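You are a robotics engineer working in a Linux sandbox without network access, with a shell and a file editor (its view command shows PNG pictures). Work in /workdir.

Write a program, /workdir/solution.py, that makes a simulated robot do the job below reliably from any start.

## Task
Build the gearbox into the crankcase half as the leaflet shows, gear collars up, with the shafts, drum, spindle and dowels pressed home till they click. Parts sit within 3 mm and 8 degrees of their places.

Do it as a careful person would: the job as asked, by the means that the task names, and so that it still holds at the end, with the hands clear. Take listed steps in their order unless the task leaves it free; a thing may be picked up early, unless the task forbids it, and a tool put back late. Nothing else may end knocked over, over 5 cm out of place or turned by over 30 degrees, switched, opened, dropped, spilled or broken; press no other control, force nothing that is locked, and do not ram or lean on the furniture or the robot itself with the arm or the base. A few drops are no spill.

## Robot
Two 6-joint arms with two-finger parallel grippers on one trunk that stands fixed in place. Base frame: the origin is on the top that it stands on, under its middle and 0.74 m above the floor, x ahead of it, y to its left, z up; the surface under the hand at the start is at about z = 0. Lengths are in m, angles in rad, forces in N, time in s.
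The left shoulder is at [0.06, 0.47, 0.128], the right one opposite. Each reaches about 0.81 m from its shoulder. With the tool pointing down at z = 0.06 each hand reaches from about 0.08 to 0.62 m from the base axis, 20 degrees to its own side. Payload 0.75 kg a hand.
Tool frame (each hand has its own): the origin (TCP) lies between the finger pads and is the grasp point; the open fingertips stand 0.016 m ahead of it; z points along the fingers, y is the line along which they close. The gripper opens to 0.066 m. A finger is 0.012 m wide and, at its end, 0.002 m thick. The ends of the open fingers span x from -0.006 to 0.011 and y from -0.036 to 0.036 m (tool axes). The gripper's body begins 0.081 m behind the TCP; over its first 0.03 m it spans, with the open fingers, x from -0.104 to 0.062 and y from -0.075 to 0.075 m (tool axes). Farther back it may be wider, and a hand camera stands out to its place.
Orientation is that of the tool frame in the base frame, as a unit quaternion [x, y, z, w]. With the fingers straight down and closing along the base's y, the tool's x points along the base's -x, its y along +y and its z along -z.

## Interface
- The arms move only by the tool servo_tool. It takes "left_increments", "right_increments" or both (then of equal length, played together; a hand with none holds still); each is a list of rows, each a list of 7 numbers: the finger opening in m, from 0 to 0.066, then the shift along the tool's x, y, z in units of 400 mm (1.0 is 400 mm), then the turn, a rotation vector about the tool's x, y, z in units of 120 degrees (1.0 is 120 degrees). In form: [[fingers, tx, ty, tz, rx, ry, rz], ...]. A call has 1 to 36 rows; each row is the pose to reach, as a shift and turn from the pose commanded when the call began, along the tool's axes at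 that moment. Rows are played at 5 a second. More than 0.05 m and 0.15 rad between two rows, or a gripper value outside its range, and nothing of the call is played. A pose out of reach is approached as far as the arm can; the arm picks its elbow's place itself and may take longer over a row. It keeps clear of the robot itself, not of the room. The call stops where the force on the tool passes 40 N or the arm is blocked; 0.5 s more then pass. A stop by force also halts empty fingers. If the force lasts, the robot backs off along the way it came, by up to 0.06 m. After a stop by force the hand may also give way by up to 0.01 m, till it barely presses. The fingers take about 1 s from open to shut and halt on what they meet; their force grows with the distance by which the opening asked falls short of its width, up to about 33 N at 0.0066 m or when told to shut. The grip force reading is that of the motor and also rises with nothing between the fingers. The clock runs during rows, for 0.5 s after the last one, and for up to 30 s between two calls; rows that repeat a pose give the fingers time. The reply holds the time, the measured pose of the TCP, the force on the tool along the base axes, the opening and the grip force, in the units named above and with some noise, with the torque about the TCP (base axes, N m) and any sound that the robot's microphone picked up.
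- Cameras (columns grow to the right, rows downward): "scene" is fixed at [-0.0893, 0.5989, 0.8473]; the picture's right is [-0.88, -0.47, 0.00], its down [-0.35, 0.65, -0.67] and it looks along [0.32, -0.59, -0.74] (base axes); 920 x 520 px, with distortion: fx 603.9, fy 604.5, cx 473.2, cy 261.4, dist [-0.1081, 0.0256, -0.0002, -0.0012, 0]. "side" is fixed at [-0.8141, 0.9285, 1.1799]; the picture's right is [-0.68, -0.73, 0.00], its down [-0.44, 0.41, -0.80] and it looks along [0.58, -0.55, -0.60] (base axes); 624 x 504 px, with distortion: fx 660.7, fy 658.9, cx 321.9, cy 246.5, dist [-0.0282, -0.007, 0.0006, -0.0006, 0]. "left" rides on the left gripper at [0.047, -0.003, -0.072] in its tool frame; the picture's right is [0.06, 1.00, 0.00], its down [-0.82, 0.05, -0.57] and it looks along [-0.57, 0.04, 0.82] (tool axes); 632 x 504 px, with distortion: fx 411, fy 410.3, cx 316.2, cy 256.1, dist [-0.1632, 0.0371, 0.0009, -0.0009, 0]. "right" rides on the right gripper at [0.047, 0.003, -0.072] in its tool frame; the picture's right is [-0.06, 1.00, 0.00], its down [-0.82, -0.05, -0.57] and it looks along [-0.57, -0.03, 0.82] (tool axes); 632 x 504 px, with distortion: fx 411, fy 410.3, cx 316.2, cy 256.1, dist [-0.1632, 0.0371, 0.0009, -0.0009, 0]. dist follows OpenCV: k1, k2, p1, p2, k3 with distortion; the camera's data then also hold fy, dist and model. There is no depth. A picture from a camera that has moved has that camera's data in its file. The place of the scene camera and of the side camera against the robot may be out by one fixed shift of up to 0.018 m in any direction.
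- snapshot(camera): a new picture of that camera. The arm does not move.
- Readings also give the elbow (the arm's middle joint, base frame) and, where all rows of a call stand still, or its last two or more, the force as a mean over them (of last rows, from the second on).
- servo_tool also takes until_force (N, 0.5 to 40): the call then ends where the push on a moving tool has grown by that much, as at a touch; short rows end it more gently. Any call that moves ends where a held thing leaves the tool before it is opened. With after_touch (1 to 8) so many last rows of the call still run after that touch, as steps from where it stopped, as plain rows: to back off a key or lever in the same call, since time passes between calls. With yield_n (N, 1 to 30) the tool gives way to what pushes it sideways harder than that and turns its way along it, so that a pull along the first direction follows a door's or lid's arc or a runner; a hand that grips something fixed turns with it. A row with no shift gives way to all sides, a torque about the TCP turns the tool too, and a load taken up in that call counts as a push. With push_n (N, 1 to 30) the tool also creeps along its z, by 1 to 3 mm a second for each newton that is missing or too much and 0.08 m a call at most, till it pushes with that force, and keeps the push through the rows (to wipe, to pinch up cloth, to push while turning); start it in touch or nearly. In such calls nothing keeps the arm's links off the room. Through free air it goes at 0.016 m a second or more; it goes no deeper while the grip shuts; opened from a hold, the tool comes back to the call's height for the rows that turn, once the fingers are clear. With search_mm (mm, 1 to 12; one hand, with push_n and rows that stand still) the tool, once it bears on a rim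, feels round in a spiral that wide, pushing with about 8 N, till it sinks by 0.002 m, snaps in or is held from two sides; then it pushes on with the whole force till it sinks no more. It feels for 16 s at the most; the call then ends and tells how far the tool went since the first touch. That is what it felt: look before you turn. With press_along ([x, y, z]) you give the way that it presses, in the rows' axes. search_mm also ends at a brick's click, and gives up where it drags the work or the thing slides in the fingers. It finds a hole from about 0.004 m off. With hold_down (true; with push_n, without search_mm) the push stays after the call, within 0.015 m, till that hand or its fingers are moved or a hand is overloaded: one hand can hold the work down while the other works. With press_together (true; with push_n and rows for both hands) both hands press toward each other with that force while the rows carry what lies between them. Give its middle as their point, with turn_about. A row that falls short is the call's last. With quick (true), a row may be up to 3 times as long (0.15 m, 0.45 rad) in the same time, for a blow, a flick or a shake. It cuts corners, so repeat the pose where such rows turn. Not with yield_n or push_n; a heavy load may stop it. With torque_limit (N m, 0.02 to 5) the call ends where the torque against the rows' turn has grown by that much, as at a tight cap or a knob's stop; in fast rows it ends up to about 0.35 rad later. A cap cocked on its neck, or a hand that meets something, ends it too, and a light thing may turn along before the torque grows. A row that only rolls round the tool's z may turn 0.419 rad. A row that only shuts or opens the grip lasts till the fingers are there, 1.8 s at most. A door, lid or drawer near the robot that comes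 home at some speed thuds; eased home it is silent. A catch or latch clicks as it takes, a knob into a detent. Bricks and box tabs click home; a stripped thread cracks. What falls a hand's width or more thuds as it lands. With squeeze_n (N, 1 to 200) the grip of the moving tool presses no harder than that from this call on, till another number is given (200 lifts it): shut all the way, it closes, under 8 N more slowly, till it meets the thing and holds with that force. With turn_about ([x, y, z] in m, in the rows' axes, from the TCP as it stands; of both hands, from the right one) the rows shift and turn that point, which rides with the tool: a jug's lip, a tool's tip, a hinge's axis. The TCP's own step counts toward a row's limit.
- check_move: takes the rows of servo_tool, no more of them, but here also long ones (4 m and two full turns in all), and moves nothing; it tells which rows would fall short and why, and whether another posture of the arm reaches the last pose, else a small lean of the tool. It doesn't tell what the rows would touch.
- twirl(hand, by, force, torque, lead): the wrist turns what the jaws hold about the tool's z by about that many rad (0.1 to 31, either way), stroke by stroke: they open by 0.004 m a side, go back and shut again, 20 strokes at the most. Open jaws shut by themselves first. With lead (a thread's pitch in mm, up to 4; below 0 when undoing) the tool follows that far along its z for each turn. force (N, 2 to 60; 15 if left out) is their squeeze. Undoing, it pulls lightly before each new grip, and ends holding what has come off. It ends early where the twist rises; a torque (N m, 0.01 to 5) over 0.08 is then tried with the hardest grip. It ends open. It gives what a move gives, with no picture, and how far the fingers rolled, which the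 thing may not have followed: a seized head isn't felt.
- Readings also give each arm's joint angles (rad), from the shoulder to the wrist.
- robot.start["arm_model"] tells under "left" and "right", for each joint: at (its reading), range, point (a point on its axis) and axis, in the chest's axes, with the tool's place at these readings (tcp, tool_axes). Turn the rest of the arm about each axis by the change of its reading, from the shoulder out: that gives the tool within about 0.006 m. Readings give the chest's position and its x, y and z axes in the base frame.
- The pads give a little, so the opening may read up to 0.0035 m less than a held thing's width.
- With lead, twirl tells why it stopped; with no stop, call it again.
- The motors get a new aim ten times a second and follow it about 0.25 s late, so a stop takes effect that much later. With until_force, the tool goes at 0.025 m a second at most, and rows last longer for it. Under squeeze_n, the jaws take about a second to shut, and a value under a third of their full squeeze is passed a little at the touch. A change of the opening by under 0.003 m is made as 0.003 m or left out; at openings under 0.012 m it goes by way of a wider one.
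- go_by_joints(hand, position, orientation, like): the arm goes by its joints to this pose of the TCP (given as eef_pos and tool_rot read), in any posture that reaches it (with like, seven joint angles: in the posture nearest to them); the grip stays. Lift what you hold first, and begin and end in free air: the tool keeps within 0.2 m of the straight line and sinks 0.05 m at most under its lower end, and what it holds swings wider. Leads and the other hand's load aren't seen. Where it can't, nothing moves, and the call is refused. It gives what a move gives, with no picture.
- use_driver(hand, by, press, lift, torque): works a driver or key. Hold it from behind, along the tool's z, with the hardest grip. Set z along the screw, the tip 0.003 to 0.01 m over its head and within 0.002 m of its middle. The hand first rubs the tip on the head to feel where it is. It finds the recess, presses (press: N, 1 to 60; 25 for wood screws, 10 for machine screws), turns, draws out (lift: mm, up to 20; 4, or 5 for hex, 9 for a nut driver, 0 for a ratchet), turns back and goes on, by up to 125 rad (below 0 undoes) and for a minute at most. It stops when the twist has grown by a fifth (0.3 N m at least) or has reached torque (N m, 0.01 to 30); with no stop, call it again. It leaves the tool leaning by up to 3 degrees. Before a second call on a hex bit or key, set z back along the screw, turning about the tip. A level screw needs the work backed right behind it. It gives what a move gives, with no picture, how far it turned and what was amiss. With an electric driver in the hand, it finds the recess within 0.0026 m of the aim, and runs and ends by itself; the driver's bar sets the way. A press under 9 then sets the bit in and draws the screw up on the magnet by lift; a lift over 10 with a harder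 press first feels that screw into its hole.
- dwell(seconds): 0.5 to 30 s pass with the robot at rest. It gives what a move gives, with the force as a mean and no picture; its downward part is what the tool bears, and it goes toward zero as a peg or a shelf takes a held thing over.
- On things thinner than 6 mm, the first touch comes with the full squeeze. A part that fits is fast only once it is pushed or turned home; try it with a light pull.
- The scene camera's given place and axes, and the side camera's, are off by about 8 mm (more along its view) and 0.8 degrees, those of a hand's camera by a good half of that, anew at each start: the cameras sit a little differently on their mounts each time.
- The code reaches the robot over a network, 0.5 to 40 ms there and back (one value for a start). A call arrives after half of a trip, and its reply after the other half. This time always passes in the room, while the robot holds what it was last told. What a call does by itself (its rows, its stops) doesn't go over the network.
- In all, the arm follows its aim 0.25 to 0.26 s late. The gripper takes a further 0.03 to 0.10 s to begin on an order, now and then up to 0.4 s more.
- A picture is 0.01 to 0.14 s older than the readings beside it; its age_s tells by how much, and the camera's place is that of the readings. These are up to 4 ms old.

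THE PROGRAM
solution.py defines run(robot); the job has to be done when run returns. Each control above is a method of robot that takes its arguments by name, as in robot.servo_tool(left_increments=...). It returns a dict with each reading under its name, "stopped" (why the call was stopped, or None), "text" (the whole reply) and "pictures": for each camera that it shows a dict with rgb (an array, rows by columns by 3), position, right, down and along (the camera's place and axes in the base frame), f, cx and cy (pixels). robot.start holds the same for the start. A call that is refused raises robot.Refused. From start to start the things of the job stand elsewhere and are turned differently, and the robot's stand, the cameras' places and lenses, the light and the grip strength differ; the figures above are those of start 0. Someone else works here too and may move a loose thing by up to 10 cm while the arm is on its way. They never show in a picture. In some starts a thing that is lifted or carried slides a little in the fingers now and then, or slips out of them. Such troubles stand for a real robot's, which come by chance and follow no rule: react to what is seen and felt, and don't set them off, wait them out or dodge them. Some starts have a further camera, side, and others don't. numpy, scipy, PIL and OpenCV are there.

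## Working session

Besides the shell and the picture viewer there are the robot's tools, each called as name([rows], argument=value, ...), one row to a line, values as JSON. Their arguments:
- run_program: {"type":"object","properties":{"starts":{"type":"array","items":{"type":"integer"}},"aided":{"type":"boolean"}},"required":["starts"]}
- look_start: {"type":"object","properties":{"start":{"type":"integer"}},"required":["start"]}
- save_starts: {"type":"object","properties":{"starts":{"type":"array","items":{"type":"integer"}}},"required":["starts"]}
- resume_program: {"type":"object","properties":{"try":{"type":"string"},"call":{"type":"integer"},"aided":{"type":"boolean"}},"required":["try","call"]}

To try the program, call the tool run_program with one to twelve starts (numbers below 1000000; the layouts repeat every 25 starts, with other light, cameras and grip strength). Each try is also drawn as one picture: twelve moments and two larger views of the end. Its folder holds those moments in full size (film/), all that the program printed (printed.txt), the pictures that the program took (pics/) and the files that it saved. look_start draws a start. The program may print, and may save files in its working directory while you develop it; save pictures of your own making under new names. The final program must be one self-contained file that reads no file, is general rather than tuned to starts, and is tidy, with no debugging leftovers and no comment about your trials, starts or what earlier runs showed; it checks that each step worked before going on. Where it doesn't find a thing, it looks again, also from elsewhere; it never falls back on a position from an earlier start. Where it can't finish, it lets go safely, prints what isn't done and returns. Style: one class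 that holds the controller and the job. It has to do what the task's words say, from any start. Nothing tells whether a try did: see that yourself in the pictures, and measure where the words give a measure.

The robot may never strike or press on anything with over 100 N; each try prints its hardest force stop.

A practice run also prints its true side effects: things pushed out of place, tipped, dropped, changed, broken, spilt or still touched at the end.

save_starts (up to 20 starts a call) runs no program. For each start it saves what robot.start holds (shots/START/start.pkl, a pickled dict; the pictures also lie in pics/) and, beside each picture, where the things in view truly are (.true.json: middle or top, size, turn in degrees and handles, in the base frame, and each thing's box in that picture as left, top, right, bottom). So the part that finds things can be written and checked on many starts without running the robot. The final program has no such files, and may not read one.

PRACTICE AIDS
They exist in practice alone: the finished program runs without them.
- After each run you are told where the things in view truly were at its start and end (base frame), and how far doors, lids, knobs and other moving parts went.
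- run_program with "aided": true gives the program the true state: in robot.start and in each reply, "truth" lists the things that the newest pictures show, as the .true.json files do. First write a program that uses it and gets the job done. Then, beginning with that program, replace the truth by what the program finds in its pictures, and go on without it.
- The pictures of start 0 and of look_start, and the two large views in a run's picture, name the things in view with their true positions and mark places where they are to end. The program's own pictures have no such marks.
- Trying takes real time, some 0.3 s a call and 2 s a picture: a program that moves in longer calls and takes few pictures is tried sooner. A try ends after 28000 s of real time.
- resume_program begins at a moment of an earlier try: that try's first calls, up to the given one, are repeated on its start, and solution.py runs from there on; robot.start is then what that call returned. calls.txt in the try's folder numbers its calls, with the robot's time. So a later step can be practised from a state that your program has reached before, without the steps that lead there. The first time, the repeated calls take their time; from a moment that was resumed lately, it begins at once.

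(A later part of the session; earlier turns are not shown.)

```bash
cd /workdir; sed -n 800,1170p gearbox.py
```

```text
    The estimate is least sure along the camera's line of sight.
    """
    steps = np.arange(-4, 4.1, 0.25)
    offsets = np.stack(np.meshgrid(steps, steps, [0.0], indexing="ij"), -1)[:, :, 0]
    spread = 0.7 ** 2 * np.eye(2) + 1.2 ** 2 * np.outer(sight[:2], sight[:2])
    belief = (1 + (offsets[..., :2] @ np.linalg.inv(spread) * offsets[..., :2]).sum(-1) / 5) ** -3.5
    for miss in misses:
        belief *= 1 - 0.8 * np.exp(-((offsets - miss)[..., :2] ** 2).sum(-1) / (2 * 0.65 ** 2))
    belief = cv2.GaussianBlur(belief, (0, 0), 2)
    return offsets[np.unravel_index(belief.argmax(), belief.shape)]


class GearboxBuilder:
    """The controller of both arms, and the job."""

    def __init__(self, robot):
        self.robot = robot
        self.reading = dict(robot.start)
        self.offsets = {hand: np.zeros(6) for hand in SIDE}
        self.mount = {hand: CAMERA_MOUNT[hand].copy() for hand in SIDE}
        self.seatings = {hand: [] for hand in SIDE}
        self.lead = {hand: np.zeros(6) for hand in SIDE}
        self.opening = {hand: min(66.0, self.width(hand)) for hand in SIDE}
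        self.case, self.clicked = None, False
        self.sightings = []
        self.fixtures = [Record(pose=np.eye(4), solids=ROBOT)]
        self.parts = [Record(name=stage.name, model=MODELS[stage.name], solids=MODELS[stage.name].solids,
                             stage=stage, pose=None, find=None, hand=None, built=False, fallen=False, ends_known=False)
                      for stage in STAGES]
        self.racks, self.finds, self.held = {}, [], None
        self.mistakes, self.mishaps, self.least_score = [], [], 0.85
        self.ground = np.zeros(GRID.shape[:2], np.float32)
        self.filled = self.unchecked = np.zeros(GRID.shape[:2], bool)
        self.clutter, self.last_seen = [], np.array([300.0, 0.0, 0.0])

    # ------------------------------------------------------------ readings

    def width(self, hand):
        return 1000 * self.reading[hand + "_width"]

    def listen(self, reply):
        """Keeps track of whether the part being built in has clicked home; gives the reply."""
        sounds = "".join(line for line in reply["text"].splitlines() if "heard" in line)
        self.clicked = (self.clicked or "snap" in sounds) and "pop" not in sounds
        return reply

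    def fell_short(self):
        return "out of reach" in self.reading["text"]

    def joints(self, hand):
        """The motors' angles, sharpened by the finer reading of the tool's position."""
        joints = np.delete(np.array(self.reading[hand + "_joint angles"], float), 2)
        tool, points, axes = arm_chain(hand, joints)
        jacobian = np.cross(axes, tool[:3, 3] - points).T
        miss = 1000 * np.array(self.reading[hand + "_eef_pos"]) - tool[:3, 3]
        return joints + jacobian.T @ np.linalg.solve(jacobian @ jacobian.T + 1e3 * np.eye(3), miss)

    def true_tool(self, hand, joints, offsets=None):
        offsets = self.offsets[hand] if offsets is None else offsets
        return arm_chain(hand, joints + offsets)[0]

    def tool(self, hand):
        return self.true_tool(hand, self.joints(hand))

    def joints_for(self, hand, pose):
        return arm_joints(hand, pose) - self.offsets[hand]

    def look(self, hand):
        """A picture from a hand's camera. Its given place tells the joints' angles, once its given mount is known."""
        picture, given = self.listen(self.robot.snapshot(camera=hand))["pictures"][hand], np.eye(4)
        u, _, vt = np.linalg.svd(np.c_[picture["right"], picture["down"], picture["along"]])
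        given[:3, :3], given[:3, 3] = u @ vt, 1000 * np.asarray(picture["position"])
        self.seatings[hand].append(twist_of(inverse(arm_chain(hand, self.joints(hand))[0] @ CAMERA_MOUNT[hand]) @ given))
        joints = arm_joints(hand, given @ inverse(CAMERA_MOUNT[hand] @ motion(np.median(self.seatings[hand], axis=0))))
        tool = self.true_tool(hand, joints)
        return Record(hand=hand, joints=joints, tool=tool, camera=tool @ self.mount[hand], rgb=picture["rgb"],
                      width=self.width(hand), channels=colour_channels(picture["rgb"]),
                      focal=np.array([picture["f"], picture["fy"]]), distortion=np.asarray(picture["dist"], float),
                      centre=np.array([picture["cx"], picture["cy"]]) - 0.5)

    # ------------------------------------------------------------ moving

    def command(self, hand):
        """The joint angles that the motors aim at."""
        joints = self.joints(hand)
        return joints - sag_and_play(hand, joints)[0] + self.lead[hand]

    def send(self, hand, poses, way, hold=1, touching=False):
        """Sends poses for the motors to aim at; `way` is the direction in which each joint is to end its move."""
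        start, aims = self.joints(hand), [arm_chain(hand, self.command(hand))[0]]
        for pose in poses:
            step = twist_of(inverse(aims[-1]) @ pose)
            count = int(max(np.linalg.norm(step[:3]) / 46, np.linalg.norm(step[3:]) / 0.14)) + 1
            aims += [aims[-1] @ motion(share * step) for share in np.arange(1, count + 1) / count]
        for first in range(0, len(aims) - 1, 33):
            twists = [twist_of(inverse(aims[first]) @ aim) for aim in aims[first + 1:first + 34]]
            rows = [[self.opening[hand] / 1000, *(twist[:3] / 400).tolist(), *(twist[3:] / (120 * DEG)).tolist()] for twist in twists]
            self.reading = self.listen(self.robot.servo_tool(**{hand + "_increments": rows + rows[-1:] * hold}))
            if self.reading["stopped"]:
                break
        end = self.joints(hand)
        sag, play = sag_and_play(hand, end)
        lead = (arm_joints(hand, aims[-1]) - end + sag + np.pi) % (2 * np.pi) - np.pi
        if self.reading["stopped"]:
            lead = np.zeros(6)
        elif not touching:
            lead = np.where((abs(end - start) > 2e-3) & (way != 0), way * play, np.clip(lead, -play, play))
        self.lead[hand] = lead
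        if self.held and self.width(self.held.hand) < 1.5:
            raise InterruptedError(f"the {self.held.name} has slipped")
        return self.reading["stopped"]

    def play(self, hand, path, push=0.0, **options):
        """Sends a joint path, leading each joint by its sag, its friction and the push asked for."""
        last, way, poses = self.joints(hand), np.zeros(6), []
        for joints in path:
            moving = abs(joints - last) > 5e-4
            way, last = np.where(moving, np.sign(joints - last), way), np.where(moving, joints, last)
            sag, play = sag_and_play(hand, joints)
            poses.append(arm_chain(hand, joints - sag + way * play + push)[0])
        return self.send(hand, poses, way, **options)

    def slide(self, hand, point, places, speed=2.5, **options):
        """Brings a point of the tool through places nearby by shifts alone, which the arm follows best."""
        joints, lead, way, poses = self.joints(hand), self.lead[hand], np.zeros(6), []
        aim, corners = arm_chain(hand, self.command(hand))[0], np.vstack([carry(self.tool(hand), point), places])
        for target in np.concatenate([np.linspace(start, end, min(int(np.linalg.norm(end - start) / speed) + 2, 30))[1:]
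                                      for start, end in zip(corners, corners[1:])]):
            sag, play = sag_and_play(hand, joints)
            for _ in range(25):
                lead = (arm_joints(hand, aim) + sag - joints + np.pi) % (2 * np.pi) - np.pi
                step = lead - np.clip(lead, -play, play)
                miss = target - carry(self.true_tool(hand, joints + step), point)
                if np.linalg.norm(miss) < 0.1:
                    break
                aim = shift(*0.8 * miss) @ aim
            joints, way = joints + step, np.sign(step)
            poses.append(aim)
        return self.send(hand, poses, way, **options)

    def lean_on(self, hand, point, force):
        """Presses straight down with a point of the tool, from where it stands; gives the place that it gets to."""
        joints = self.joints(hand)
        tool, points, axes = arm_chain(hand, joints + self.offsets[hand])
        strain = np.cross(axes, carry(tool, point) - points) @ -Z * force / 1000 / JOINT_STIFFNESS
        sag, play = sag_and_play(hand, joints)
        rest = joints - sag + play * (JOINT_PLAY_BY_LOAD > 0) * (force > 0)
        self.send(hand, [arm_chain(hand, rest + share * strain)[0] for share in (0.5, 0.8, 1)], np.zeros(6),
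                  hold=4 * (force > 0), touching=True)
        return carry(self.tool(hand), point)

    def lower(self, hand, point, bottom, force):
        """Lowers a point of the tool toward a height, leaning on it where it is held up; gives the height reached."""
        height = carry(self.tool(hand), point)[2]
        while height > bottom + 1:
            before, step = height, min(height - bottom, 8)
            self.glide(hand, shift(z=-step) @ self.tool(hand), 3, touching=True)
            height = carry(self.tool(hand), point)[2]
            if height > max(before - step / 2, bottom + 1):
                height = self.lean_on(hand, point, force)[2]
            if height > before - 1:
                break
        return height

    def follow(self, hand, corners, speed=30.0, **options):
        """Moves through the joint angles given, easing in and out; gives the reason for a stop."""
        corners = np.array([self.joints(hand), *corners])
        dense = np.concatenate([np.linspace(a, b, 6, endpoint=False) for a, b in zip(corners, corners[1:])] + [corners[-1:]])
        poses = [arm_chain(hand, joints)[0] for joints in dense]
        twists = np.array([twist_of(inverse(a) @ b) for a, b in zip(poses, poses[1:])])
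        cost = np.maximum(np.linalg.norm(twists[:, :3], axis=1) / speed, np.linalg.norm(twists[:, 3:], axis=1) / 0.11)
        progress = np.r_[0, np.cumsum(cost + 1e-9)]
        count = int(np.ceil(progress[-1] + 2 * min(progress[-1], 1.0)))
        pace = np.minimum(np.minimum(np.arange(1, count + 1), np.arange(count, 0, -1)), 3)
        marks = np.cumsum(pace) / pace.sum() * progress[-1]
        path = np.array([np.interp(marks, progress, angles) for angles in dense.T]).T
        for piece in np.array_split(path, -(-count // 31)):
            stopped = self.play(hand, piece, **options)
            if stopped:
                return stopped
        return None

    def straight(self, hand, pose, start=None):
        """Joint angles along the straight line to a pose."""
        start = self.tool(hand) if start is None else start
        twist = twist_of(inverse(start) @ pose)
        count = int(max(np.linalg.norm(twist[:3]) / 20, np.linalg.norm(twist[3:]) / 0.15)) + 1
        return [self.joints_for(hand, start @ motion(twist * (k + 1) / count)) for k in range(count)]

    def close_in(self, hand, point, place, tolerance=0.55, leeway=2.5):
        """Brings a point of the tool down on a place in ever shorter steps; tells whether nothing hindered that."""
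        for _ in range(8):
            miss = carry(self.tool(hand), point) - place
            if np.hypot(miss[0], miss[1]) < tolerance and abs(miss[2]) < leeway:
                break
            if self.slide(hand, point, place + Z * max(0.0, 0.5 * miss[2] - 0.5), 5) or self.fell_short():
                return False
        return True

    def touch_down(self, hand, point, place):
        """Sets a point of the tool down on a place; gives where it came down."""
        self.close_in(hand, point, place + Z * 3.5, 0.7, 2.0)
        for _ in range(3):
            play = sag_and_play(hand, self.joints(hand))[1]
            self.lead[hand] = np.clip(self.lead[hand], -play, play)
            if self.slide(hand, point, place - Z, 1.2, touching=True) or carry(self.tool(hand), point)[2] < place[2] + 1:
                break
        return carry(self.tool(hand), point)

    def set_fingers(self, hand, opening):
        rows = 2 + int(abs(opening - self.width(hand)) / 13)
        self.opening[hand] = opening
        self.reading = self.listen(self.robot.servo_tool(**{hand + "_increments": [[opening / 1000, 0, 0, 0, 0, 0, 0]] * rows}))

    # ------------------------------------------------------------ calibration

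    def viewpoint(self, hand, target, distance, attitude, above=0.25):
        """The tool pose from which the target shows `above` the picture's middle, clear of the fingers."""
        camera = attitude @ self.mount[hand]
        line = unit(camera[:3, 2] - above * camera[:3, 1])
        return shift(*(np.asarray(target) - distance * line - camera[:3, 3])) @ attitude

    def sight_case(self, view):
        rough = find_seals(view)
        fitted = None if rough is None else fit_case(view, rough)
        if fitted is not None:
            covariance = fitted[1] + np.diag([0.1, 0.1, 0.1, 4e-4, 4e-4, 4e-4]) ** 2
            self.sightings.append(Record(hand=view.hand, joints=view.joints, seen=inverse(view.camera) @ fitted[0],
                                         weight=np.linalg.cholesky(np.linalg.inv(covariance)).T))
        return fitted is not None

    def calibrate(self):
        """Looks at the case from several sides with each hand, then solves for the arms' errors."""
        target, views = np.array([350.0, -55.0, 40.0]), []
        for hand in ("right", "left"):
            self.park(OTHER[hand])
            for roll, lean, distance in ((0, 15, 270), (-50, 15, 230), (-100, 25, 220), (0, 35, 250),
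                                         (50, 15, 230), (100, 25, 220), (170, 25, 230), (0, 5, 200)):
                bearing = np.arctan2(*(target - SHOULDER[hand])[1::-1])
                attitude = turn(Z * bearing) @ turn(-Y * lean * DEG) @ pointing_down(roll * DEG)
                pose = within_reach(hand, self.viewpoint(hand, target, distance, attitude))
                self.follow(hand, [self.joints_for(hand, pose)])
                views.append(self.look(hand))
                if self.sight_case(views[-1]) and len(self.sightings) == 1:
                    target = carry(views[-1].camera @ self.sightings[0].seen, [10, -10, 40])
        self.solve_calibration()
        for view in views:
            view.tool = self.true_tool(view.hand, view.joints)
            view.camera = view.tool @ self.mount[view.hand]
        return views

    def solve_calibration(self):
        """Finds the joint offsets, the camera mounts and the case's pose that explain all sightings."""
        spread = np.r_[np.full(6, 0.03), np.full(3, 4.0), np.full(3, 0.005)]
        spread = np.r_[spread, spread, 100.0, 100.0, 0.3, 0.3]

        def unpack(values):
            values = values * spread
            arms = {hand: (values[k:k + 6], CAMERA_MOUNT[hand] @ motion(values[k + 6:k + 12]))
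                    for hand, k in zip(SIDE, (0, 12))}
            return arms, shift(350 + values[24], values[25], values[26]) @ turn(Z * values[27])

        def misfit(values):
            arms, case = unpack(values)
            errors = [s.weight @ twist_of(inverse(self.true_tool(s.hand, s.joints, arms[s.hand][0])
                                                  @ arms[s.hand][1] @ s.seen) @ case) for s in self.sightings]
            return np.concatenate([*errors, values])

        fit = least_squares(misfit, least_squares(misfit, np.zeros(28), max_nfev=6).x, loss="soft_l1", f_scale=2, max_nfev=15)
        arms, self.case = unpack(fit.x)
        for hand, (offsets, mount) in arms.items():
            self.offsets[hand], self.mount[hand] = offsets, mount
        return fit

    # ------------------------------------------------------------ planning

    def gaps(self, points, leave_out=None):
        """The distance from the points to the table and to each thing near them."""
        gaps = [points[:, 2].min()]
        low, high = points.min(0), points.max(0)
        for thing in (*self.fixtures, *self.racks.values(), *self.clutter, *self.parts):
            if thing is leave_out or thing is self.held or thing.pose is None:
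                continue
            solids = np.asarray(thing.solids)
            centres = carry(thing.pose, np.c_[solids[:, :2], solids[:, 6:].mean(1)])
            extents = np.linalg.norm(np.c_[solids[:, 3:5] + solids[:, 5:6], (solids[:, 7] - solids[:, 6]) / 2], axis=1)
            near = np.linalg.norm(np.clip(centres, low, high) - centres, axis=1) < extents + 20
            if near.any():
                close = (abs(points - centres[near].mean(0)) < np.ptp(centres[near], axis=0) + extents[near].max() + 20).all(1)
                if close.any():
                    gaps.append(distances(solids[near], carry(inverse(thing.pose), points[close])).min())
        return np.array(gaps)

    def stance_cost(self, hand, pose, openings, rise, part=None):
        """How awkward it is to bring the hand straight down to a pose from `rise` above; inf if it can't."""
        joints, raised = self.joints_for(hand, pose), self.joints_for(hand, shift(z=rise) @ pose)
        margin = min(joint_margin(joints), joint_margin(raised))
        if margin < 0.04 or abs(joints - raised).max() > 1.0:
            return np.inf
        points = carry(pose, hand_skin(*openings))
        floor = points[-len(HAND_BODY):, 2].min()
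        if floor < 2 or points[:, 2].min() < 0.5:
            return np.inf
        gaps = np.r_[floor, self.gaps(points, part)[1:]]
        if gaps.min() < 0.4:
            return np.inf
        stretch, fold, lean = 0.9 / (joints[2] - 0.2), max(0.0, joints[2] - 2.5), np.arccos(min(1.0, -pose[2, 2]))
        crowding = max(0.0, (KEEP_OUT[:, 3] - np.linalg.norm(points[::4, None] - KEEP_OUT[:, :3], axis=-1)).max())
        return (((4.3 / gaps) ** 2).sum() + 0.15 / margin + stretch ** 3 + 40 * fold + 0.8 * crowding
                + 1.5 * lean ** 2 + 0.1 * joints[3] ** 2)

    def picks(self, part, pose, tight=False):
        """The holds on a part at a pose that the arms can reach.

        Tight ones come down off its middle or askew, and leave it to the closing fingers to line it up.
        """
        shape, origin, axis, skews, rolls = part.model, pose[:3, 3], pose[:3, 2], (0,), (0,)
        headings, leans = np.arange(0, 360, 10) * DEG, np.arange(-50, 51, 10) * DEG
        square = np.arctan2(pose[1, 0], pose[0, 0]) + np.array([0, np.pi])
        if abs(axis[2]) < 0.7:
            lengthwise, leans = np.arctan2(axis[1], axis[0]) + np.array([0, np.pi]), np.arange(-70, 71, 10 if tight else 5) * DEG
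            spans = {"gear": [(5, -4, 4, 2 * shape.radius, lengthwise)], "fork": [(13, -5, 5, 16, lengthwise)],
                     "drum": [(52, -5, 9, 30, lengthwise), (40, -4, 9, 30, lengthwise), (40, 7.5, 15, 56, lengthwise + np.pi / 2)],
                     "dowel": [(21, -3.7, 3.7, 10, lengthwise), (12, -3.7, 3.7, 24, lengthwise + np.pi / 2)],
                     "strainer": [(27, -1.9, 2.5, 36, lengthwise)], "shaft": [(shape.height - 22, -5, 5, 15, lengthwise)]}
            skews = (0, -14, 14, -28, 28) if tight else skews
            rolls = (0, -13, 13, -26, 26) if shape.kind == "drum" or tight and shape.kind in PRESSED else rolls
        elif axis[2] < 0:
            leans = np.arange(-60, 61, 5) * DEG
            spans = {"gear": [(5, -4, 5, 2 * shape.radius, square)], "fork": [(7, -5, 5, 16, square)]}
        else:
            leans = leans[leans > 15 * DEG] if shape.kind == "shaft" else leans
            raised = origin[2] > np.median(self.ground[cells_near(origin, 13)]) + 2.5
            spans = {"gear": [(5, -3.5, 5, 2 * shape.radius, headings)], "fork": [(11, -5.5, 5, 16, headings)],
                     "washer": [(1, -3.5, 3.5, 26, headings) if raised else (1, -0.4, 1, 26, headings)],
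                     "shaft": [(shape.height - 44, -9, 9, 15, headings)], "drum": [(58, -8, 8, 30, headings)],
                     "dowel": [(20, -5, 4, 10, headings)], "strainer": [(29, -5, 5, 5, square), (29, -5, 5, 36, square + np.pi / 2)]}
        picks = []
        for along, low, high, width, headings in spans[shape.kind]:
            x, y, z = centre = origin + along * axis
            lowest = max(z + low, np.median(self.ground[cells_near(centre, width / 2)]) + 0.7)
            for heading, lean in product(headings, leans):
                grip = inverse(pose) @ pinch_pose(x, y, lowest, max(z + high, lowest + 1), pointing_down(heading, lean))
                offsets = [3.5 * turn(Z * (heading + k * np.pi / 2))[:3, 0] for k in range(4 * tight)]
                for skew, roll, offset in product(skews, rolls, [np.zeros(3), *offsets]):
                    held = shift(*centre) @ turn(Z * skew * DEG) @ shift(*-centre) @ pose @ turn(Z * roll * DEG)
                    stance, risk = shift(*offset) @ held @ grip, abs(skew) / 4 + 2 * offset.any()
                    picks += [Record(hand=hand, pose=held, grip=grip, stance=stance, risk=risk, width=width,
                                     opening=min(66, width + 12 + abs(skew) / 3), sink=1.5 * (low > -2))
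                              for hand in SIDE if joint_margin(self.joints_for(hand, stance)) > 0.04]
        return picks

    def pick_cost(self, part, pick):
        mishaps = sum(hand == pick.hand and np.linalg.norm(twist_of(inverse(pose) @ pick.stance) * [1, 1, 1, 70, 70, 70]) < 30
                      for hand, pose in self.mishaps)
        return (self.stance_cost(pick.hand, pick.stance, (pick.width, pick.opening), 40, part) + pick.risk
                + 20 * pick.stance[2, 1] ** 2 + 12 * mishaps)

    def holds(self, part, pose, tight=False):
        """The holds on a part at a pose, which may be either way round if its two ends look alike."""
        kind, ways = part.model.kind, [pose]
        if pose[2, 2] < 0.7 and (kind == "strainer" or kind == "dowel" and not part.ends_known):
            ways = [pose, end_for_end(part.model, pose)]
        elif kind == "gear" and pose[2, 2] < -0.7:
            ways = [pose @ turn(Z * spin) for spin in np.arange(0, 180, 10) * DEG]
        return [pick for way in ways for pick in self.picks(part, way, tight)]

    def view_cost(self, part, camera, pose):
        """How poorly a camera sees a part's foot and a fork's prongs: too flat, end-on, at the picture's edge or hidden."""
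        steepness, (_, down, ahead) = unit(carry(inverse(pose), camera[:3, 3]))[2], carry(inverse(camera), pose[:3, 3])
```

```bash
cd /workdir; sed -n 1170,1530p gearbox.py
```

```text
        steepness, (_, down, ahead) = unit(carry(inverse(pose), camera[:3, 3]))[2], carry(inverse(camera), pose[:3, 3])
        hidden = self.gaps(np.linspace(pose[:3, 3], camera[:3, 3], 12)[2:], part).min() < 2
        prongs = carry(inverse(camera) @ pose, np.c_[FORK_PROFILE[0], np.zeros(len(FORK_PROFILE[0]))])
        rows, columns = prongs[:, 1] / prongs[:, 2], prongs[:, 0] / prongs[:, 2]
        shown = np.mean((rows > -0.6) & (rows < 0.3 * abs(columns) - 0.2)) if part.model.kind == "fork" else 1.0
        end_on = max(0.0, steepness - 0.95) * (part.model.kind in ("drum", "strainer"))
        return (12 * max(0.0, 0.5 - shown) + 25 * max(0.0, 0.6 - steepness) + 150 * end_on
                + 50 * max(0.0, np.arctan2(-down, ahead) - 0.47) + 6 * hidden)

    def release_cost(self, part, pick, goal, pose):
        """How awkward it is to bring a part that is held like this to a pose."""
        tool = pose @ pick.grip
        key = pick.hand, *np.round(tool[:3].ravel() * np.tile([20, 20, 20, 0.5], 3)).astype(int)
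        if key not in goal.known:
            openings = pick.width, min(66, pick.width + 7)
            goal.known[key] = self.stance_cost(pick.hand, tool, openings, goal.above - pose[2, 3], part)
        if goal.entry is None or goal.known[key] == np.inf:
            return goal.known[key]
        hovering = shift(z=goal.entry + 15 - pose[2, 3]) @ pose
        return goal.known[key] + self.view_cost(part, hovering @ pick.grip @ self.mount[pick.hand], hovering)

    def best_release(self, part, pick, goal):
        """The cheapest pose in which to let go of a part that is held like this, after its cost."""
        best = np.inf, None
        for drop in goal.drops:
            penalty = 0.5 * (drop - goal.drops[0])
            for spin in np.arange(goal.spins * (best[0] > penalty + 2)) * 2 * np.pi / goal.spins:
                pose = shift(z=drop) @ goal.pose @ turn(Z * spin)
                best = min(best, (self.release_cost(part, pick, goal, pose) + penalty, pose), key=lambda option: option[0])
        return best

    def plan(self, part, picks, goal):
        """The cheapest of these holds by which to take a part and bring it straight down to its goal."""
        best = Record(cost=np.inf)
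        for pick in picks:
            key = pick.hand, *np.round(pick.grip[:3].ravel(), 2)
            if key not in goal.known:
                goal.known[key] = self.best_release(part, pick, goal)[0]
            pick.cost, pick.goal = goal.known[key], goal
            if pick.cost < best.cost:
                pick.cost += self.pick_cost(part, pick)
                best = min(best, pick, key=lambda option: option.cost)
        return best

    def free_places(self, near):
        """Places on the bench with room round them that both hands reach, the nearest first."""
        things = [*self.fixtures, *self.racks.values(), *(part for part in self.parts if part.pose is not None and part.pose is not near)]
        room = cv2.distanceTransform(np.uint8(WORK_AREA & (relief(things + self.clutter) == 0)), cv2.DIST_L2, 3)[::20, ::20] * CELL
        places = GRID[::20, ::20]
        cost = np.linalg.norm(places - near[:3, 3], axis=-1) / 4 + np.linalg.norm(places - [220, 0, 0], axis=-1) / 2 - 2 * np.minimum(room, 90)
        return places[room > 45][np.argsort(cost[room > 45])]

    def plan_relay(self, part, picks, goal):
        """The cheapest way to lay a part down elsewhere so that it can be taken to its goal from there."""
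        best, rest = Record(cost=np.inf), righted(part.model, part.pose)
        after = grounded(part.model, np.eye(4)) if part.model.kind == "fork" else rest
        picks = [(self.pick_cost(part, pick), pick) for pick in picks if (rest @ pick.grip)[2, 2] < -0.45]
        picks = sorted((option for option in picks if option[0] < np.inf), key=lambda option: option[0])[:10]
        for place in self.free_places(part.pose)[:60:2] if picks else ():
            for angle in np.arange(0, 360, 20) * DEG:
                spot = shift(*place) @ turn(Z * angle)
                stop = Record(pose=spot @ rest, drops=(0.5,), spins=1, entry=None, above=50, known={})
                cost, pick = min(((cost + self.best_release(part, pick, stop)[0], pick) for cost, pick in picks), key=lambda option: option[0])
                if cost < best.cost - 3:
                    cost += self.plan(part, self.holds(part, spot @ after), goal).cost
                if cost < best.cost - 3:
                    best = Record(**{**vars(pick), "cost": cost, "goal": stop})
            if best.cost < picks[0][0] + 11:
                break
        return best

    def plan_turn_over(self, part, goal):
        """The cheapest way to draw a dowel that is in head first, and lay it so that it can go in the other way round."""
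        shape, best = part.model, Record(cost=np.inf)
        hole, swap = Record(**{**vars(goal), "drops": (1, 3, 5), "known": {}}), end_for_end(shape, np.eye(4))
        for place in self.free_places(part.pose)[:90:3]:
            for angle in np.arange(0, 360, 30) * DEG:
                rest = shift(*place) @ turn(Z * angle) @ resting_poses(shape)[0]
                out = self.plan(part, self.holds(part, rest @ swap), hole)
                cost = out.cost + (min(40, self.plan(part, self.holds(part, rest), goal).cost) if out.cost < best.cost else 0)
                if cost < best.cost:
                    raised = self.best_release(part, out, hole)[1]
                    pose, stance = shift(z=hole.pose[2, 3] - raised[2, 3]) @ raised @ swap, raised @ out.grip
                    best = Record(**{**vars(out), "cost": cost, "pose": pose, "stance": stance, "grip": inverse(pose) @ stance,
                                     "goal": Record(pose=rest, entry=None)})
            if best.cost < 26:
                break
        return best

    def plan_stage(self, part):
        stage = part.stage
        goal = Record(pose=self.case @ stage.seat, drops=stage.drops, spins={"fork": 1, "strainer": 2}.get(part.model.kind, 36),
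                      entry=stage.entry, above=max(stage.entry + 8, 112), known={})
        if part.pose[2, 2] < -0.7 and part.model.kind == "dowel":
            return self.plan_turn_over(part, goal)
        picks = self.holds(part, part.pose)
        if not any(self.pick_cost(part, pick) < 22 for pick in picks):
            picks = self.holds(part, part.pose, tight=True)
        direct = self.plan(part, picks, goal)
        if direct.cost > 15 and not self.in_case(part.model, part.pose) and (part.pose[2, 2] < 0.7 or part.model.kind in ("gear", "fork")):
            relay = self.plan_relay(part, picks, goal)
            if relay.cost + 8 < direct.cost:
                return relay
        return direct

    def lifted(self, hand, joints, height):
        """Joint angles near these with the tool at a height: straight above if the arm can, else swung up by one joint."""
        pose, hinge = self.true_tool(hand, joints), 2 if joints[2] > 1.3 else 1
        above = self.joints_for(hand, within_reach(hand, shift(z=height - pose[2, 3]) @ pose))
        if joint_margin(above) > 0 and abs(above - joints).max() < 0.8:
            return above
        for _ in range(3):
            pose, points, axes = arm_chain(hand, joints + self.offsets[hand])
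            lever = max(150.0, np.cross(pose[:3, 3] - points[hinge], axes[hinge])[2])
            joints = joints - np.eye(6)[hinge] * max(0.0, height - pose[2, 3]) / lever
        return joints

    def route(self, hand, goal, extra_height):
        """Joint angles up from where the hand is, across at the lowest safe height, and down to the goal."""
        start, points, routes = self.tool(hand), hand_skin(self.width(hand))[::2], []
        if self.held is not None and self.held.hand == hand:
            points = np.r_[points, carry(inverse(self.held.grip), self.held.model.skin)]
        lowest = max(start[2, 3], goal[2, 3]) + extra_height
        for height in np.arange(lowest, max(345, lowest + 1), 20):
            up, down = [self.joints(hand)], [self.joints_for(hand, goal)]
            for path, end in ((up, start), (down, goal)):
                for z in np.arange(height, end[2, 3] + 0.5, -20)[::-1]:
                    path.append(self.lifted(hand, path[-1], z))
            count = int(abs((down[-1] - up[-1]) * [40, 25, 20, 8, 12, 8]).max()) + 2
            across = [self.lifted(hand, joints, height) for joints in np.linspace(up[-1], down[-1], count)]
            room = min(self.gaps(carry(self.true_tool(hand, joints), points)).min() for joints in across)
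            routes.append((min(room, 14), -height, up[1:] + across[1:-1] + down[::-1]))
            if room >= 14:
                break
        return max(routes, key=lambda route: route[:2])[2]

    def travel(self, hand, goal):
        """Moves to a pose, and by a higher way if it is stopped; tells whether it got there."""
        return any(not self.follow(hand, self.route(hand, goal, extra), speed) for extra, speed in ((0, 30), (60, 12)))

    def park(self, hand):
        self.travel(hand, shift(280, -400 * SIDE[hand], 250) @ pointing_down(15 * DEG * SIDE[hand]))

    def glide(self, hand, pose, speed=8.0, **options):
        return self.follow(hand, self.straight(hand, pose), speed, **options)

    def make_way(self, hand):
        """Parks the other hand, unless it is parked."""
        if np.linalg.norm(self.tool(OTHER[hand])[:3, 3] - [280, 400 * SIDE[hand], 250]) > 25:
            self.park(OTHER[hand])

    # ------------------------------------------------------------ searching

    def look_at(self, place, distance=310, slant=0):
        """A picture of a place, from as near to this slant from overhead as a hand gets with ease."""
        options = []
        for hand in SIDE:
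            now = self.joints(hand)
            for heading in np.arange(0, 360, 30) * DEG:
                for lean in np.array([-45, -32, -20, -8, 5, 18]):
                    pose = self.viewpoint(hand, place, distance, pointing_down(heading, lean * DEG))
                    cost = ((lean + 20 - slant) / 11.5) ** 2 + 0.4 * abs(self.joints_for(hand, pose) - now).sum()
                    options.append((cost + 0.01 * place[1] * SIDE[hand], hand, pose))
        best = np.inf, None, None
        for cost, hand, pose in sorted(options, key=lambda option: option[0]):
            if cost < best[0]:
                best = min(best, (cost + self.stance_cost(hand, pose, (66,), 0), hand, pose), key=lambda option: option[0])
        if best[1] is None:
            return None
        _, hand, pose = best
        self.make_way(hand)
        self.opening[hand] = 66
        self.travel(hand, pose)
        return self.look(hand)

    def on_plate(self, points, margin=0.0):
        local = carry(inverse(self.case), points)[..., :2]
        return ((local > PLATE[0] - margin) & (local < PLATE[2] + margin)).all(-1)

    def in_case(self, shape, pose):
        return distances(CASE[1:], carry(inverse(self.case) @ pose, shape.middle) * [1, 1, 0] + Z * 10) < 2

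    def find_surroundings(self, shares):
        """Adds the case, the leaflet behind it and the walls at the bench's end to the fixtures."""
        bench = carry(inverse(self.case), GRID[shares[BENCH] > 0.6])
        back, right = np.percentile(bench[:, 0], 99.9), np.percentile(bench[:, 1], 0.1)
        self.fixtures += [Record(pose=self.case, solids=CASE),
                          Record(pose=self.case, solids=[block((back + 50, -900), (back + 50, 900), 100, 0, 900),
                                                         block((-900, right - 50), (900, right - 50), 100, 0, 900)])]
        ahead = carry(inverse(self.case), GRID)[..., 0] > PLATE[2, 0]
        sheet = carry(inverse(self.case), max(patches(ahead & (shares[BENCH] < 0.2) & shares[BENCH:].any(0), 60), key=len))
        front = np.median([sheet[abs(sheet[:, 1] - y) < CELL, 0].min() for y in np.percentile(sheet[:, 1], np.arange(5, 96, 5))])
        sides = np.sort(sheet[abs(sheet[:, 0] - front - 25) < 15, 1])[[0, -1]]
        self.fixtures.append(Record(pose=self.case @ shift(front - 3, sides.mean()) @ turn(Y * 25 * DEG),
                                    solids=[block((0, 0), (250, 0), np.ptp(sides) + 8, 0, 320)]))

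    def slot_fits(self, views, rack, pose):
        """For each slot of a rack at this pose: its part's name, how surely the part is in it, and the part's pose."""
        for name, slot in rack.slots:
            shape, place = MODELS[name], pose @ slot
            best = best_views(views, carry(place, shape.middle), 35)
            place, found = fit_part(best, shape, place, freedoms(place, pose, (1.5, 1.5, 0), (0, 0, 0)))
            fit = max(match_silhouette(view, shape, place, 1)[0] for view in best) if shape.colour == STEEL else 0.4
            yield name, (0.5 + found + fit) * (found > 0.28 and fit > 0.05), place

    def find_racks(self, views):
        """Finds the wooden racks that these views show whole; what was noted on a rack that has moved is given up."""
        shares = chart(views, RACK_TOP - 1)
        wood = cv2.morphologyEx(np.uint8((shares[BROWN] > 0.3) & (shares[BENCH] < 0.35)), cv2.MORPH_CLOSE, np.ones((7, 7)))
        cut_off = widened(~shares[BENCH:].any(0), 6)
        for patch, (index, rack) in product(patches(wood, 22), enumerate(RACKS)):
            centre, angle, length, width = bounding_box(patch)
            if abs(length - rack.length) < 14 and abs(width - rack.width) < 12 and cut_off[cells_of(patch)].sum() < 12:
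                board = [block((-rack.length / 2, 0), (rack.length / 2, 0), rack.width, 0, RACK_TOP)]
                shape = model("rack", BROWN, board, [rectangle(rack.length, rack.width, 0, RACK_TOP)])
                pose, before = shift(*centre) @ turn(Z * angle), self.racks.get(index)
                pose, _ = fit_part(best_views(views, centre, length / 2, 3), shape, pose, freedoms(pose, pose, (2, 2, 0), (0, 0, 1.5)))
                pose = max(pose, pose @ turn(Z * np.pi), key=lambda way: way[:3, 0] @ before.pose[:3, 0] if before
                           else sum(score for _, score, _ in self.slot_fits(views, rack, way)))
                if before and np.linalg.norm(twist_of(inverse(pose) @ before.pose) * [1, 1, 1, 80, 80, 80]) > 10:
                    self.finds = [find for find in self.finds if not relief([before])[cells_of(find.centre)]]
                self.racks[index] = Record(pose=pose, solids=board + rack.ribs)
        self.ground = relief([Record(pose=self.case, solids=CASE[:1]), *self.racks.values()])

    def resting_freedom(self, shape, pose, reach):
        """How a resting part may differ from its pose; on uneven ground it may also be tilted."""
        points = carry(pose, shape.skin)
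        under = np.array([self.ground[cells_of(points + 3 * way)] for way in (X, Y, -X, -Y)])
        propped = np.ptp(under) > 3 and (pose[2, 2] < 0.995 or shape.kind in ("gear", "fork"))
        return freedoms(pose, shift(*carry(pose, shape.middle)), (reach, reach, 3 * propped), (5 * propped, 5 * propped, 5))

    def identify(self, views, spot, names):
        """What may lie near a spot: for the likeliest of the parts named, a score and a pose."""
        views = best_views(views, spot, 36, 3)
        floor, guesses, readings = shift(*spot[:2], np.median(self.ground[cells_near(spot, 8)])), [], {}
        colours = tints_at(views[0], floor[:3, 3] + GRID[:16, :16] - GRID[8, 8])
        fallen = {part.name for part in self.parts if part.fallen and not part.built}
        for name in names:
            shape = MODELS[name]
            if np.mean(colours == shape.colour) > 0.08:
                matches = [match_silhouette(views[0], shape, floor @ pose, 45 if shape.kind == "shaft" else 20)
                           for pose in resting_poses(shape, name in fallen)]
                guesses.append((*max(matches, key=lambda match: match[0]), name))
        for fit, guess, name in sorted(guesses, key=lambda guess: -guess[0])[:3]:
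            shape = MODELS[name]
            for pose in look_alikes(shape, guess, name in fallen) if fit > 0.25 else ():
                for reach in (10, 4):
                    centre = shift(*carry(pose, shape.middle) * [1, 1, 0])
                    fit, pose = match_silhouette(views[0], shape, settled(shape, centre @ levelled(shape, pose), self.ground), reach)
                open_views = [view for view in views if match_silhouette(view, shape, pose, 8)[0] > 0.75 * fit] or views
                pose, found = fit_part(open_views, shape, pose, self.resting_freedom(shape, pose, max(1.5, shape.height / 20)))
                score = found + np.mean([match_silhouette(view, shape, pose, 1)[0] for view in open_views])
                if shape.kind == "gear":
                    score += 0.7 * teeth_fit(open_views, shape, pose) - 0.55 if shape.colour == STEEL and abs(pose[2, 2]) > 0.7 else 0.3
                if score > readings.get(name, (0,))[0] and (found > 0.25 or fit > 0.5) and not self.in_case(shape, pose):
                    readings[name] = score, drum_by_grooves(open_views, pose) if shape.kind == "drum" else pose
        return readings

    def note(self, readings):
        """Keeps what may lie at a place, unless it is doubtful or something surer is noted there."""
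        for name, centre in self.mistakes:
            if name in readings and np.linalg.norm(carry(readings[name][1], MODELS[name].middle) - centre) < 12:
                readings[name] = readings[name][0] - 0.45, readings[name][1]
        readings = {name: reading for name, reading in readings.items() if reading[0] > self.least_score}
        if not readings:
            return None
        name, (score, pose) = max(readings.items(), key=lambda item: item[1][0])
        find = Record(readings=readings, score=score, centre=carry(pose, MODELS[name].middle),
                      reach=min(np.ptp(MODELS[name].skin, axis=0)[:2].max(), 30))
        rivals = [other for other in self.finds if np.linalg.norm(other.centre - find.centre) < (other.reach + find.reach) / 2.3]
        if all(other.score < score for other in rivals):
            self.finds = [other for other in self.finds if not any(other is rival for rival in rivals)] + [find]
        return find

    def remember(self, part, pose):
        """Notes where a part is known to be."""
        self.finds = [find for find in self.finds if find is not part.find]
        self.filled = self.filled & ~cells_near(carry(pose, part.model.middle), 20)
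        part.find, part.built = self.note({part.name: (9.0, pose)}), False
        self.share_out()

    def share_out(self):
        """Gives each part that isn't built in the find that suits it best, or none.

        A part that has been in the fingers can't be a thing that has lain on the bench all along.
        """
        parts = [part for part in self.parts if not part.built and part is not self.held]
        untouched = self.filled & ~widened(relief([*self.fixtures, *self.racks.values()]) > 0, 22)
        scores = np.array([[(find.readings.get(part.name, (0,))[0] + 0.001 * (find is part.find))
                            * (part.hand is None or not untouched[cells_of(find.centre)]) for find in self.finds]
                           + [0.01] * len(parts) for part in parts])
        for part, column in zip(parts, linear_sum_assignment(scores, maximize=True)[1] if parts else ()):
            part.find = self.finds[column] if column < len(self.finds) else None
            part.pose = part.find.readings[part.name][1] if part.find else None
        known = widened(relief([part for part in self.parts if part.pose is not None]) > 0, 22)
        strange = cv2.blur(np.float32(untouched & ~known), (8, 8))[::8, ::8] > 0.4
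        self.clutter = [Record(pose=np.eye(4), solids=[disc(11, 0, 40, x, y) for x, y, _ in GRID[::8, ::8][strange]])] * bool(strange.any())

    def take_stock(self, views):
        """Notes the parts that these views show in the racks or lying loose; gives the spots where something lies."""
        for index, rack in self.racks.items():
            for name, score, pose in self.slot_fits(views, RACKS[index], rack.pose):
                self.note({name: (score, pose)})
        shares, on_rack = chart(views, 3.5 + self.ground), widened(self.ground > PLATE_TOP + 4, 5)
        seen = shares[BENCH:].any(0)
        clear, bare = ~widened(~seen, 14), shares[BENCH] + shares[RED] * self.on_plate(GRID, 3) + shares[BROWN] * on_rack
        self.filled, self.unchecked = self.filled & (bare < 0.5), self.unchecked & ~clear
        self.finds = [find for find in self.finds if find.centre[2] > 20 or bare[cells_near(find.centre, 12)].mean() < 0.9]
        self.share_out()
        fixed = widened(relief([*self.fixtures[:1], Record(pose=self.case, solids=CASE[1:]), *self.fixtures[2:]]) > 0, 5)
        density = cv2.GaussianBlur(np.float32((1 - bare) * (seen & ~fixed)), (0, 0), 3)
        peaks = (density == cv2.dilate(density, np.ones((11, 11)))) & (density > 0.27) & clear & WORK_AREA
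        loose = [part for part in self.parts if not part.built and (part.pose is None or part.pose[2, 2] < 0.7 or part.pose[2, 3] < 3)]
        spots = []
        for spot in GRID[peaks][np.argsort(-density[peaks])]:
            names = {part.name for part in loose if part.fallen or not on_rack[cells_of(spot)]}
            if names and all(np.linalg.norm(spot - other) > 16 for other in spots):
                spots.append(spot)
                self.note(self.identify(views, spot, sorted(names)))
        self.share_out()
        return spots

    def survey(self, views):
        """Maps the bench from the views given and from a round of views from above."""
        self.fixtures.append(Record(pose=np.eye(4), solids=[block((100, 0), (700, 0), 900, 0, 115)]))
        self.fixtures.append(Record(pose=self.case @ shift(170, 0) @ turn(Y * 25 * DEG), solids=[block((0, 0), (250, 0), 500, 0, 320)]))
        views = views + [view for view in (self.look_at((x, y, 0)) for x, y in SURVEY) if view]
        del self.fixtures[1:]
        self.map_bench(views)

    def map_bench(self, views):
        shares = chart(views, 3.5 + PLATE_TOP * self.on_plate(GRID))
        self.find_surroundings(shares)
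        self.find_racks(views)
        self.filled, self.unchecked = shares[BENCH:].any(0) & (shares[BENCH] < 0.35) & WORK_AREA, WORK_AREA
        for spot in self.take_stock(views):
            if all(np.linalg.norm((find.centre - spot)[:2]) > 30 for find in self.finds):
                self.unchecked = self.unchecked | cells_near(spot, 25)

    def search(self, missing, near):
        """Looks over the unchecked places, those near a point first, and then anew over the whole bench."""
        views = []
        for distance, self.least_score in ((250, 0.85), (290, 0.78), (220, 0.7)):
            while missing():
                self.unchecked = self.unchecked & (relief(self.fixtures[:1] + self.fixtures[2:]) == 0)
                interest = cv2.GaussianBlur(np.float32(self.unchecked), (0, 0), 14)
                interest *= self.unchecked / (1 + (np.linalg.norm(GRID - near, axis=-1) / 200) ** 2)
                if interest.max() < 0.004:
                    break
                place = GRID[np.unravel_index(interest.argmax(), interest.shape)]
                self.unchecked = self.unchecked & ~cells_near(place, 35)
                view = self.look_at(place, distance)
                if view:
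                    views = views[-3:] + [view]
                    self.find_racks(views)
                    self.take_stock([view])
            if not missing():
                return True
            self.unchecked, self.mistakes = WORK_AREA, self.mistakes[-1:]
        return False
```

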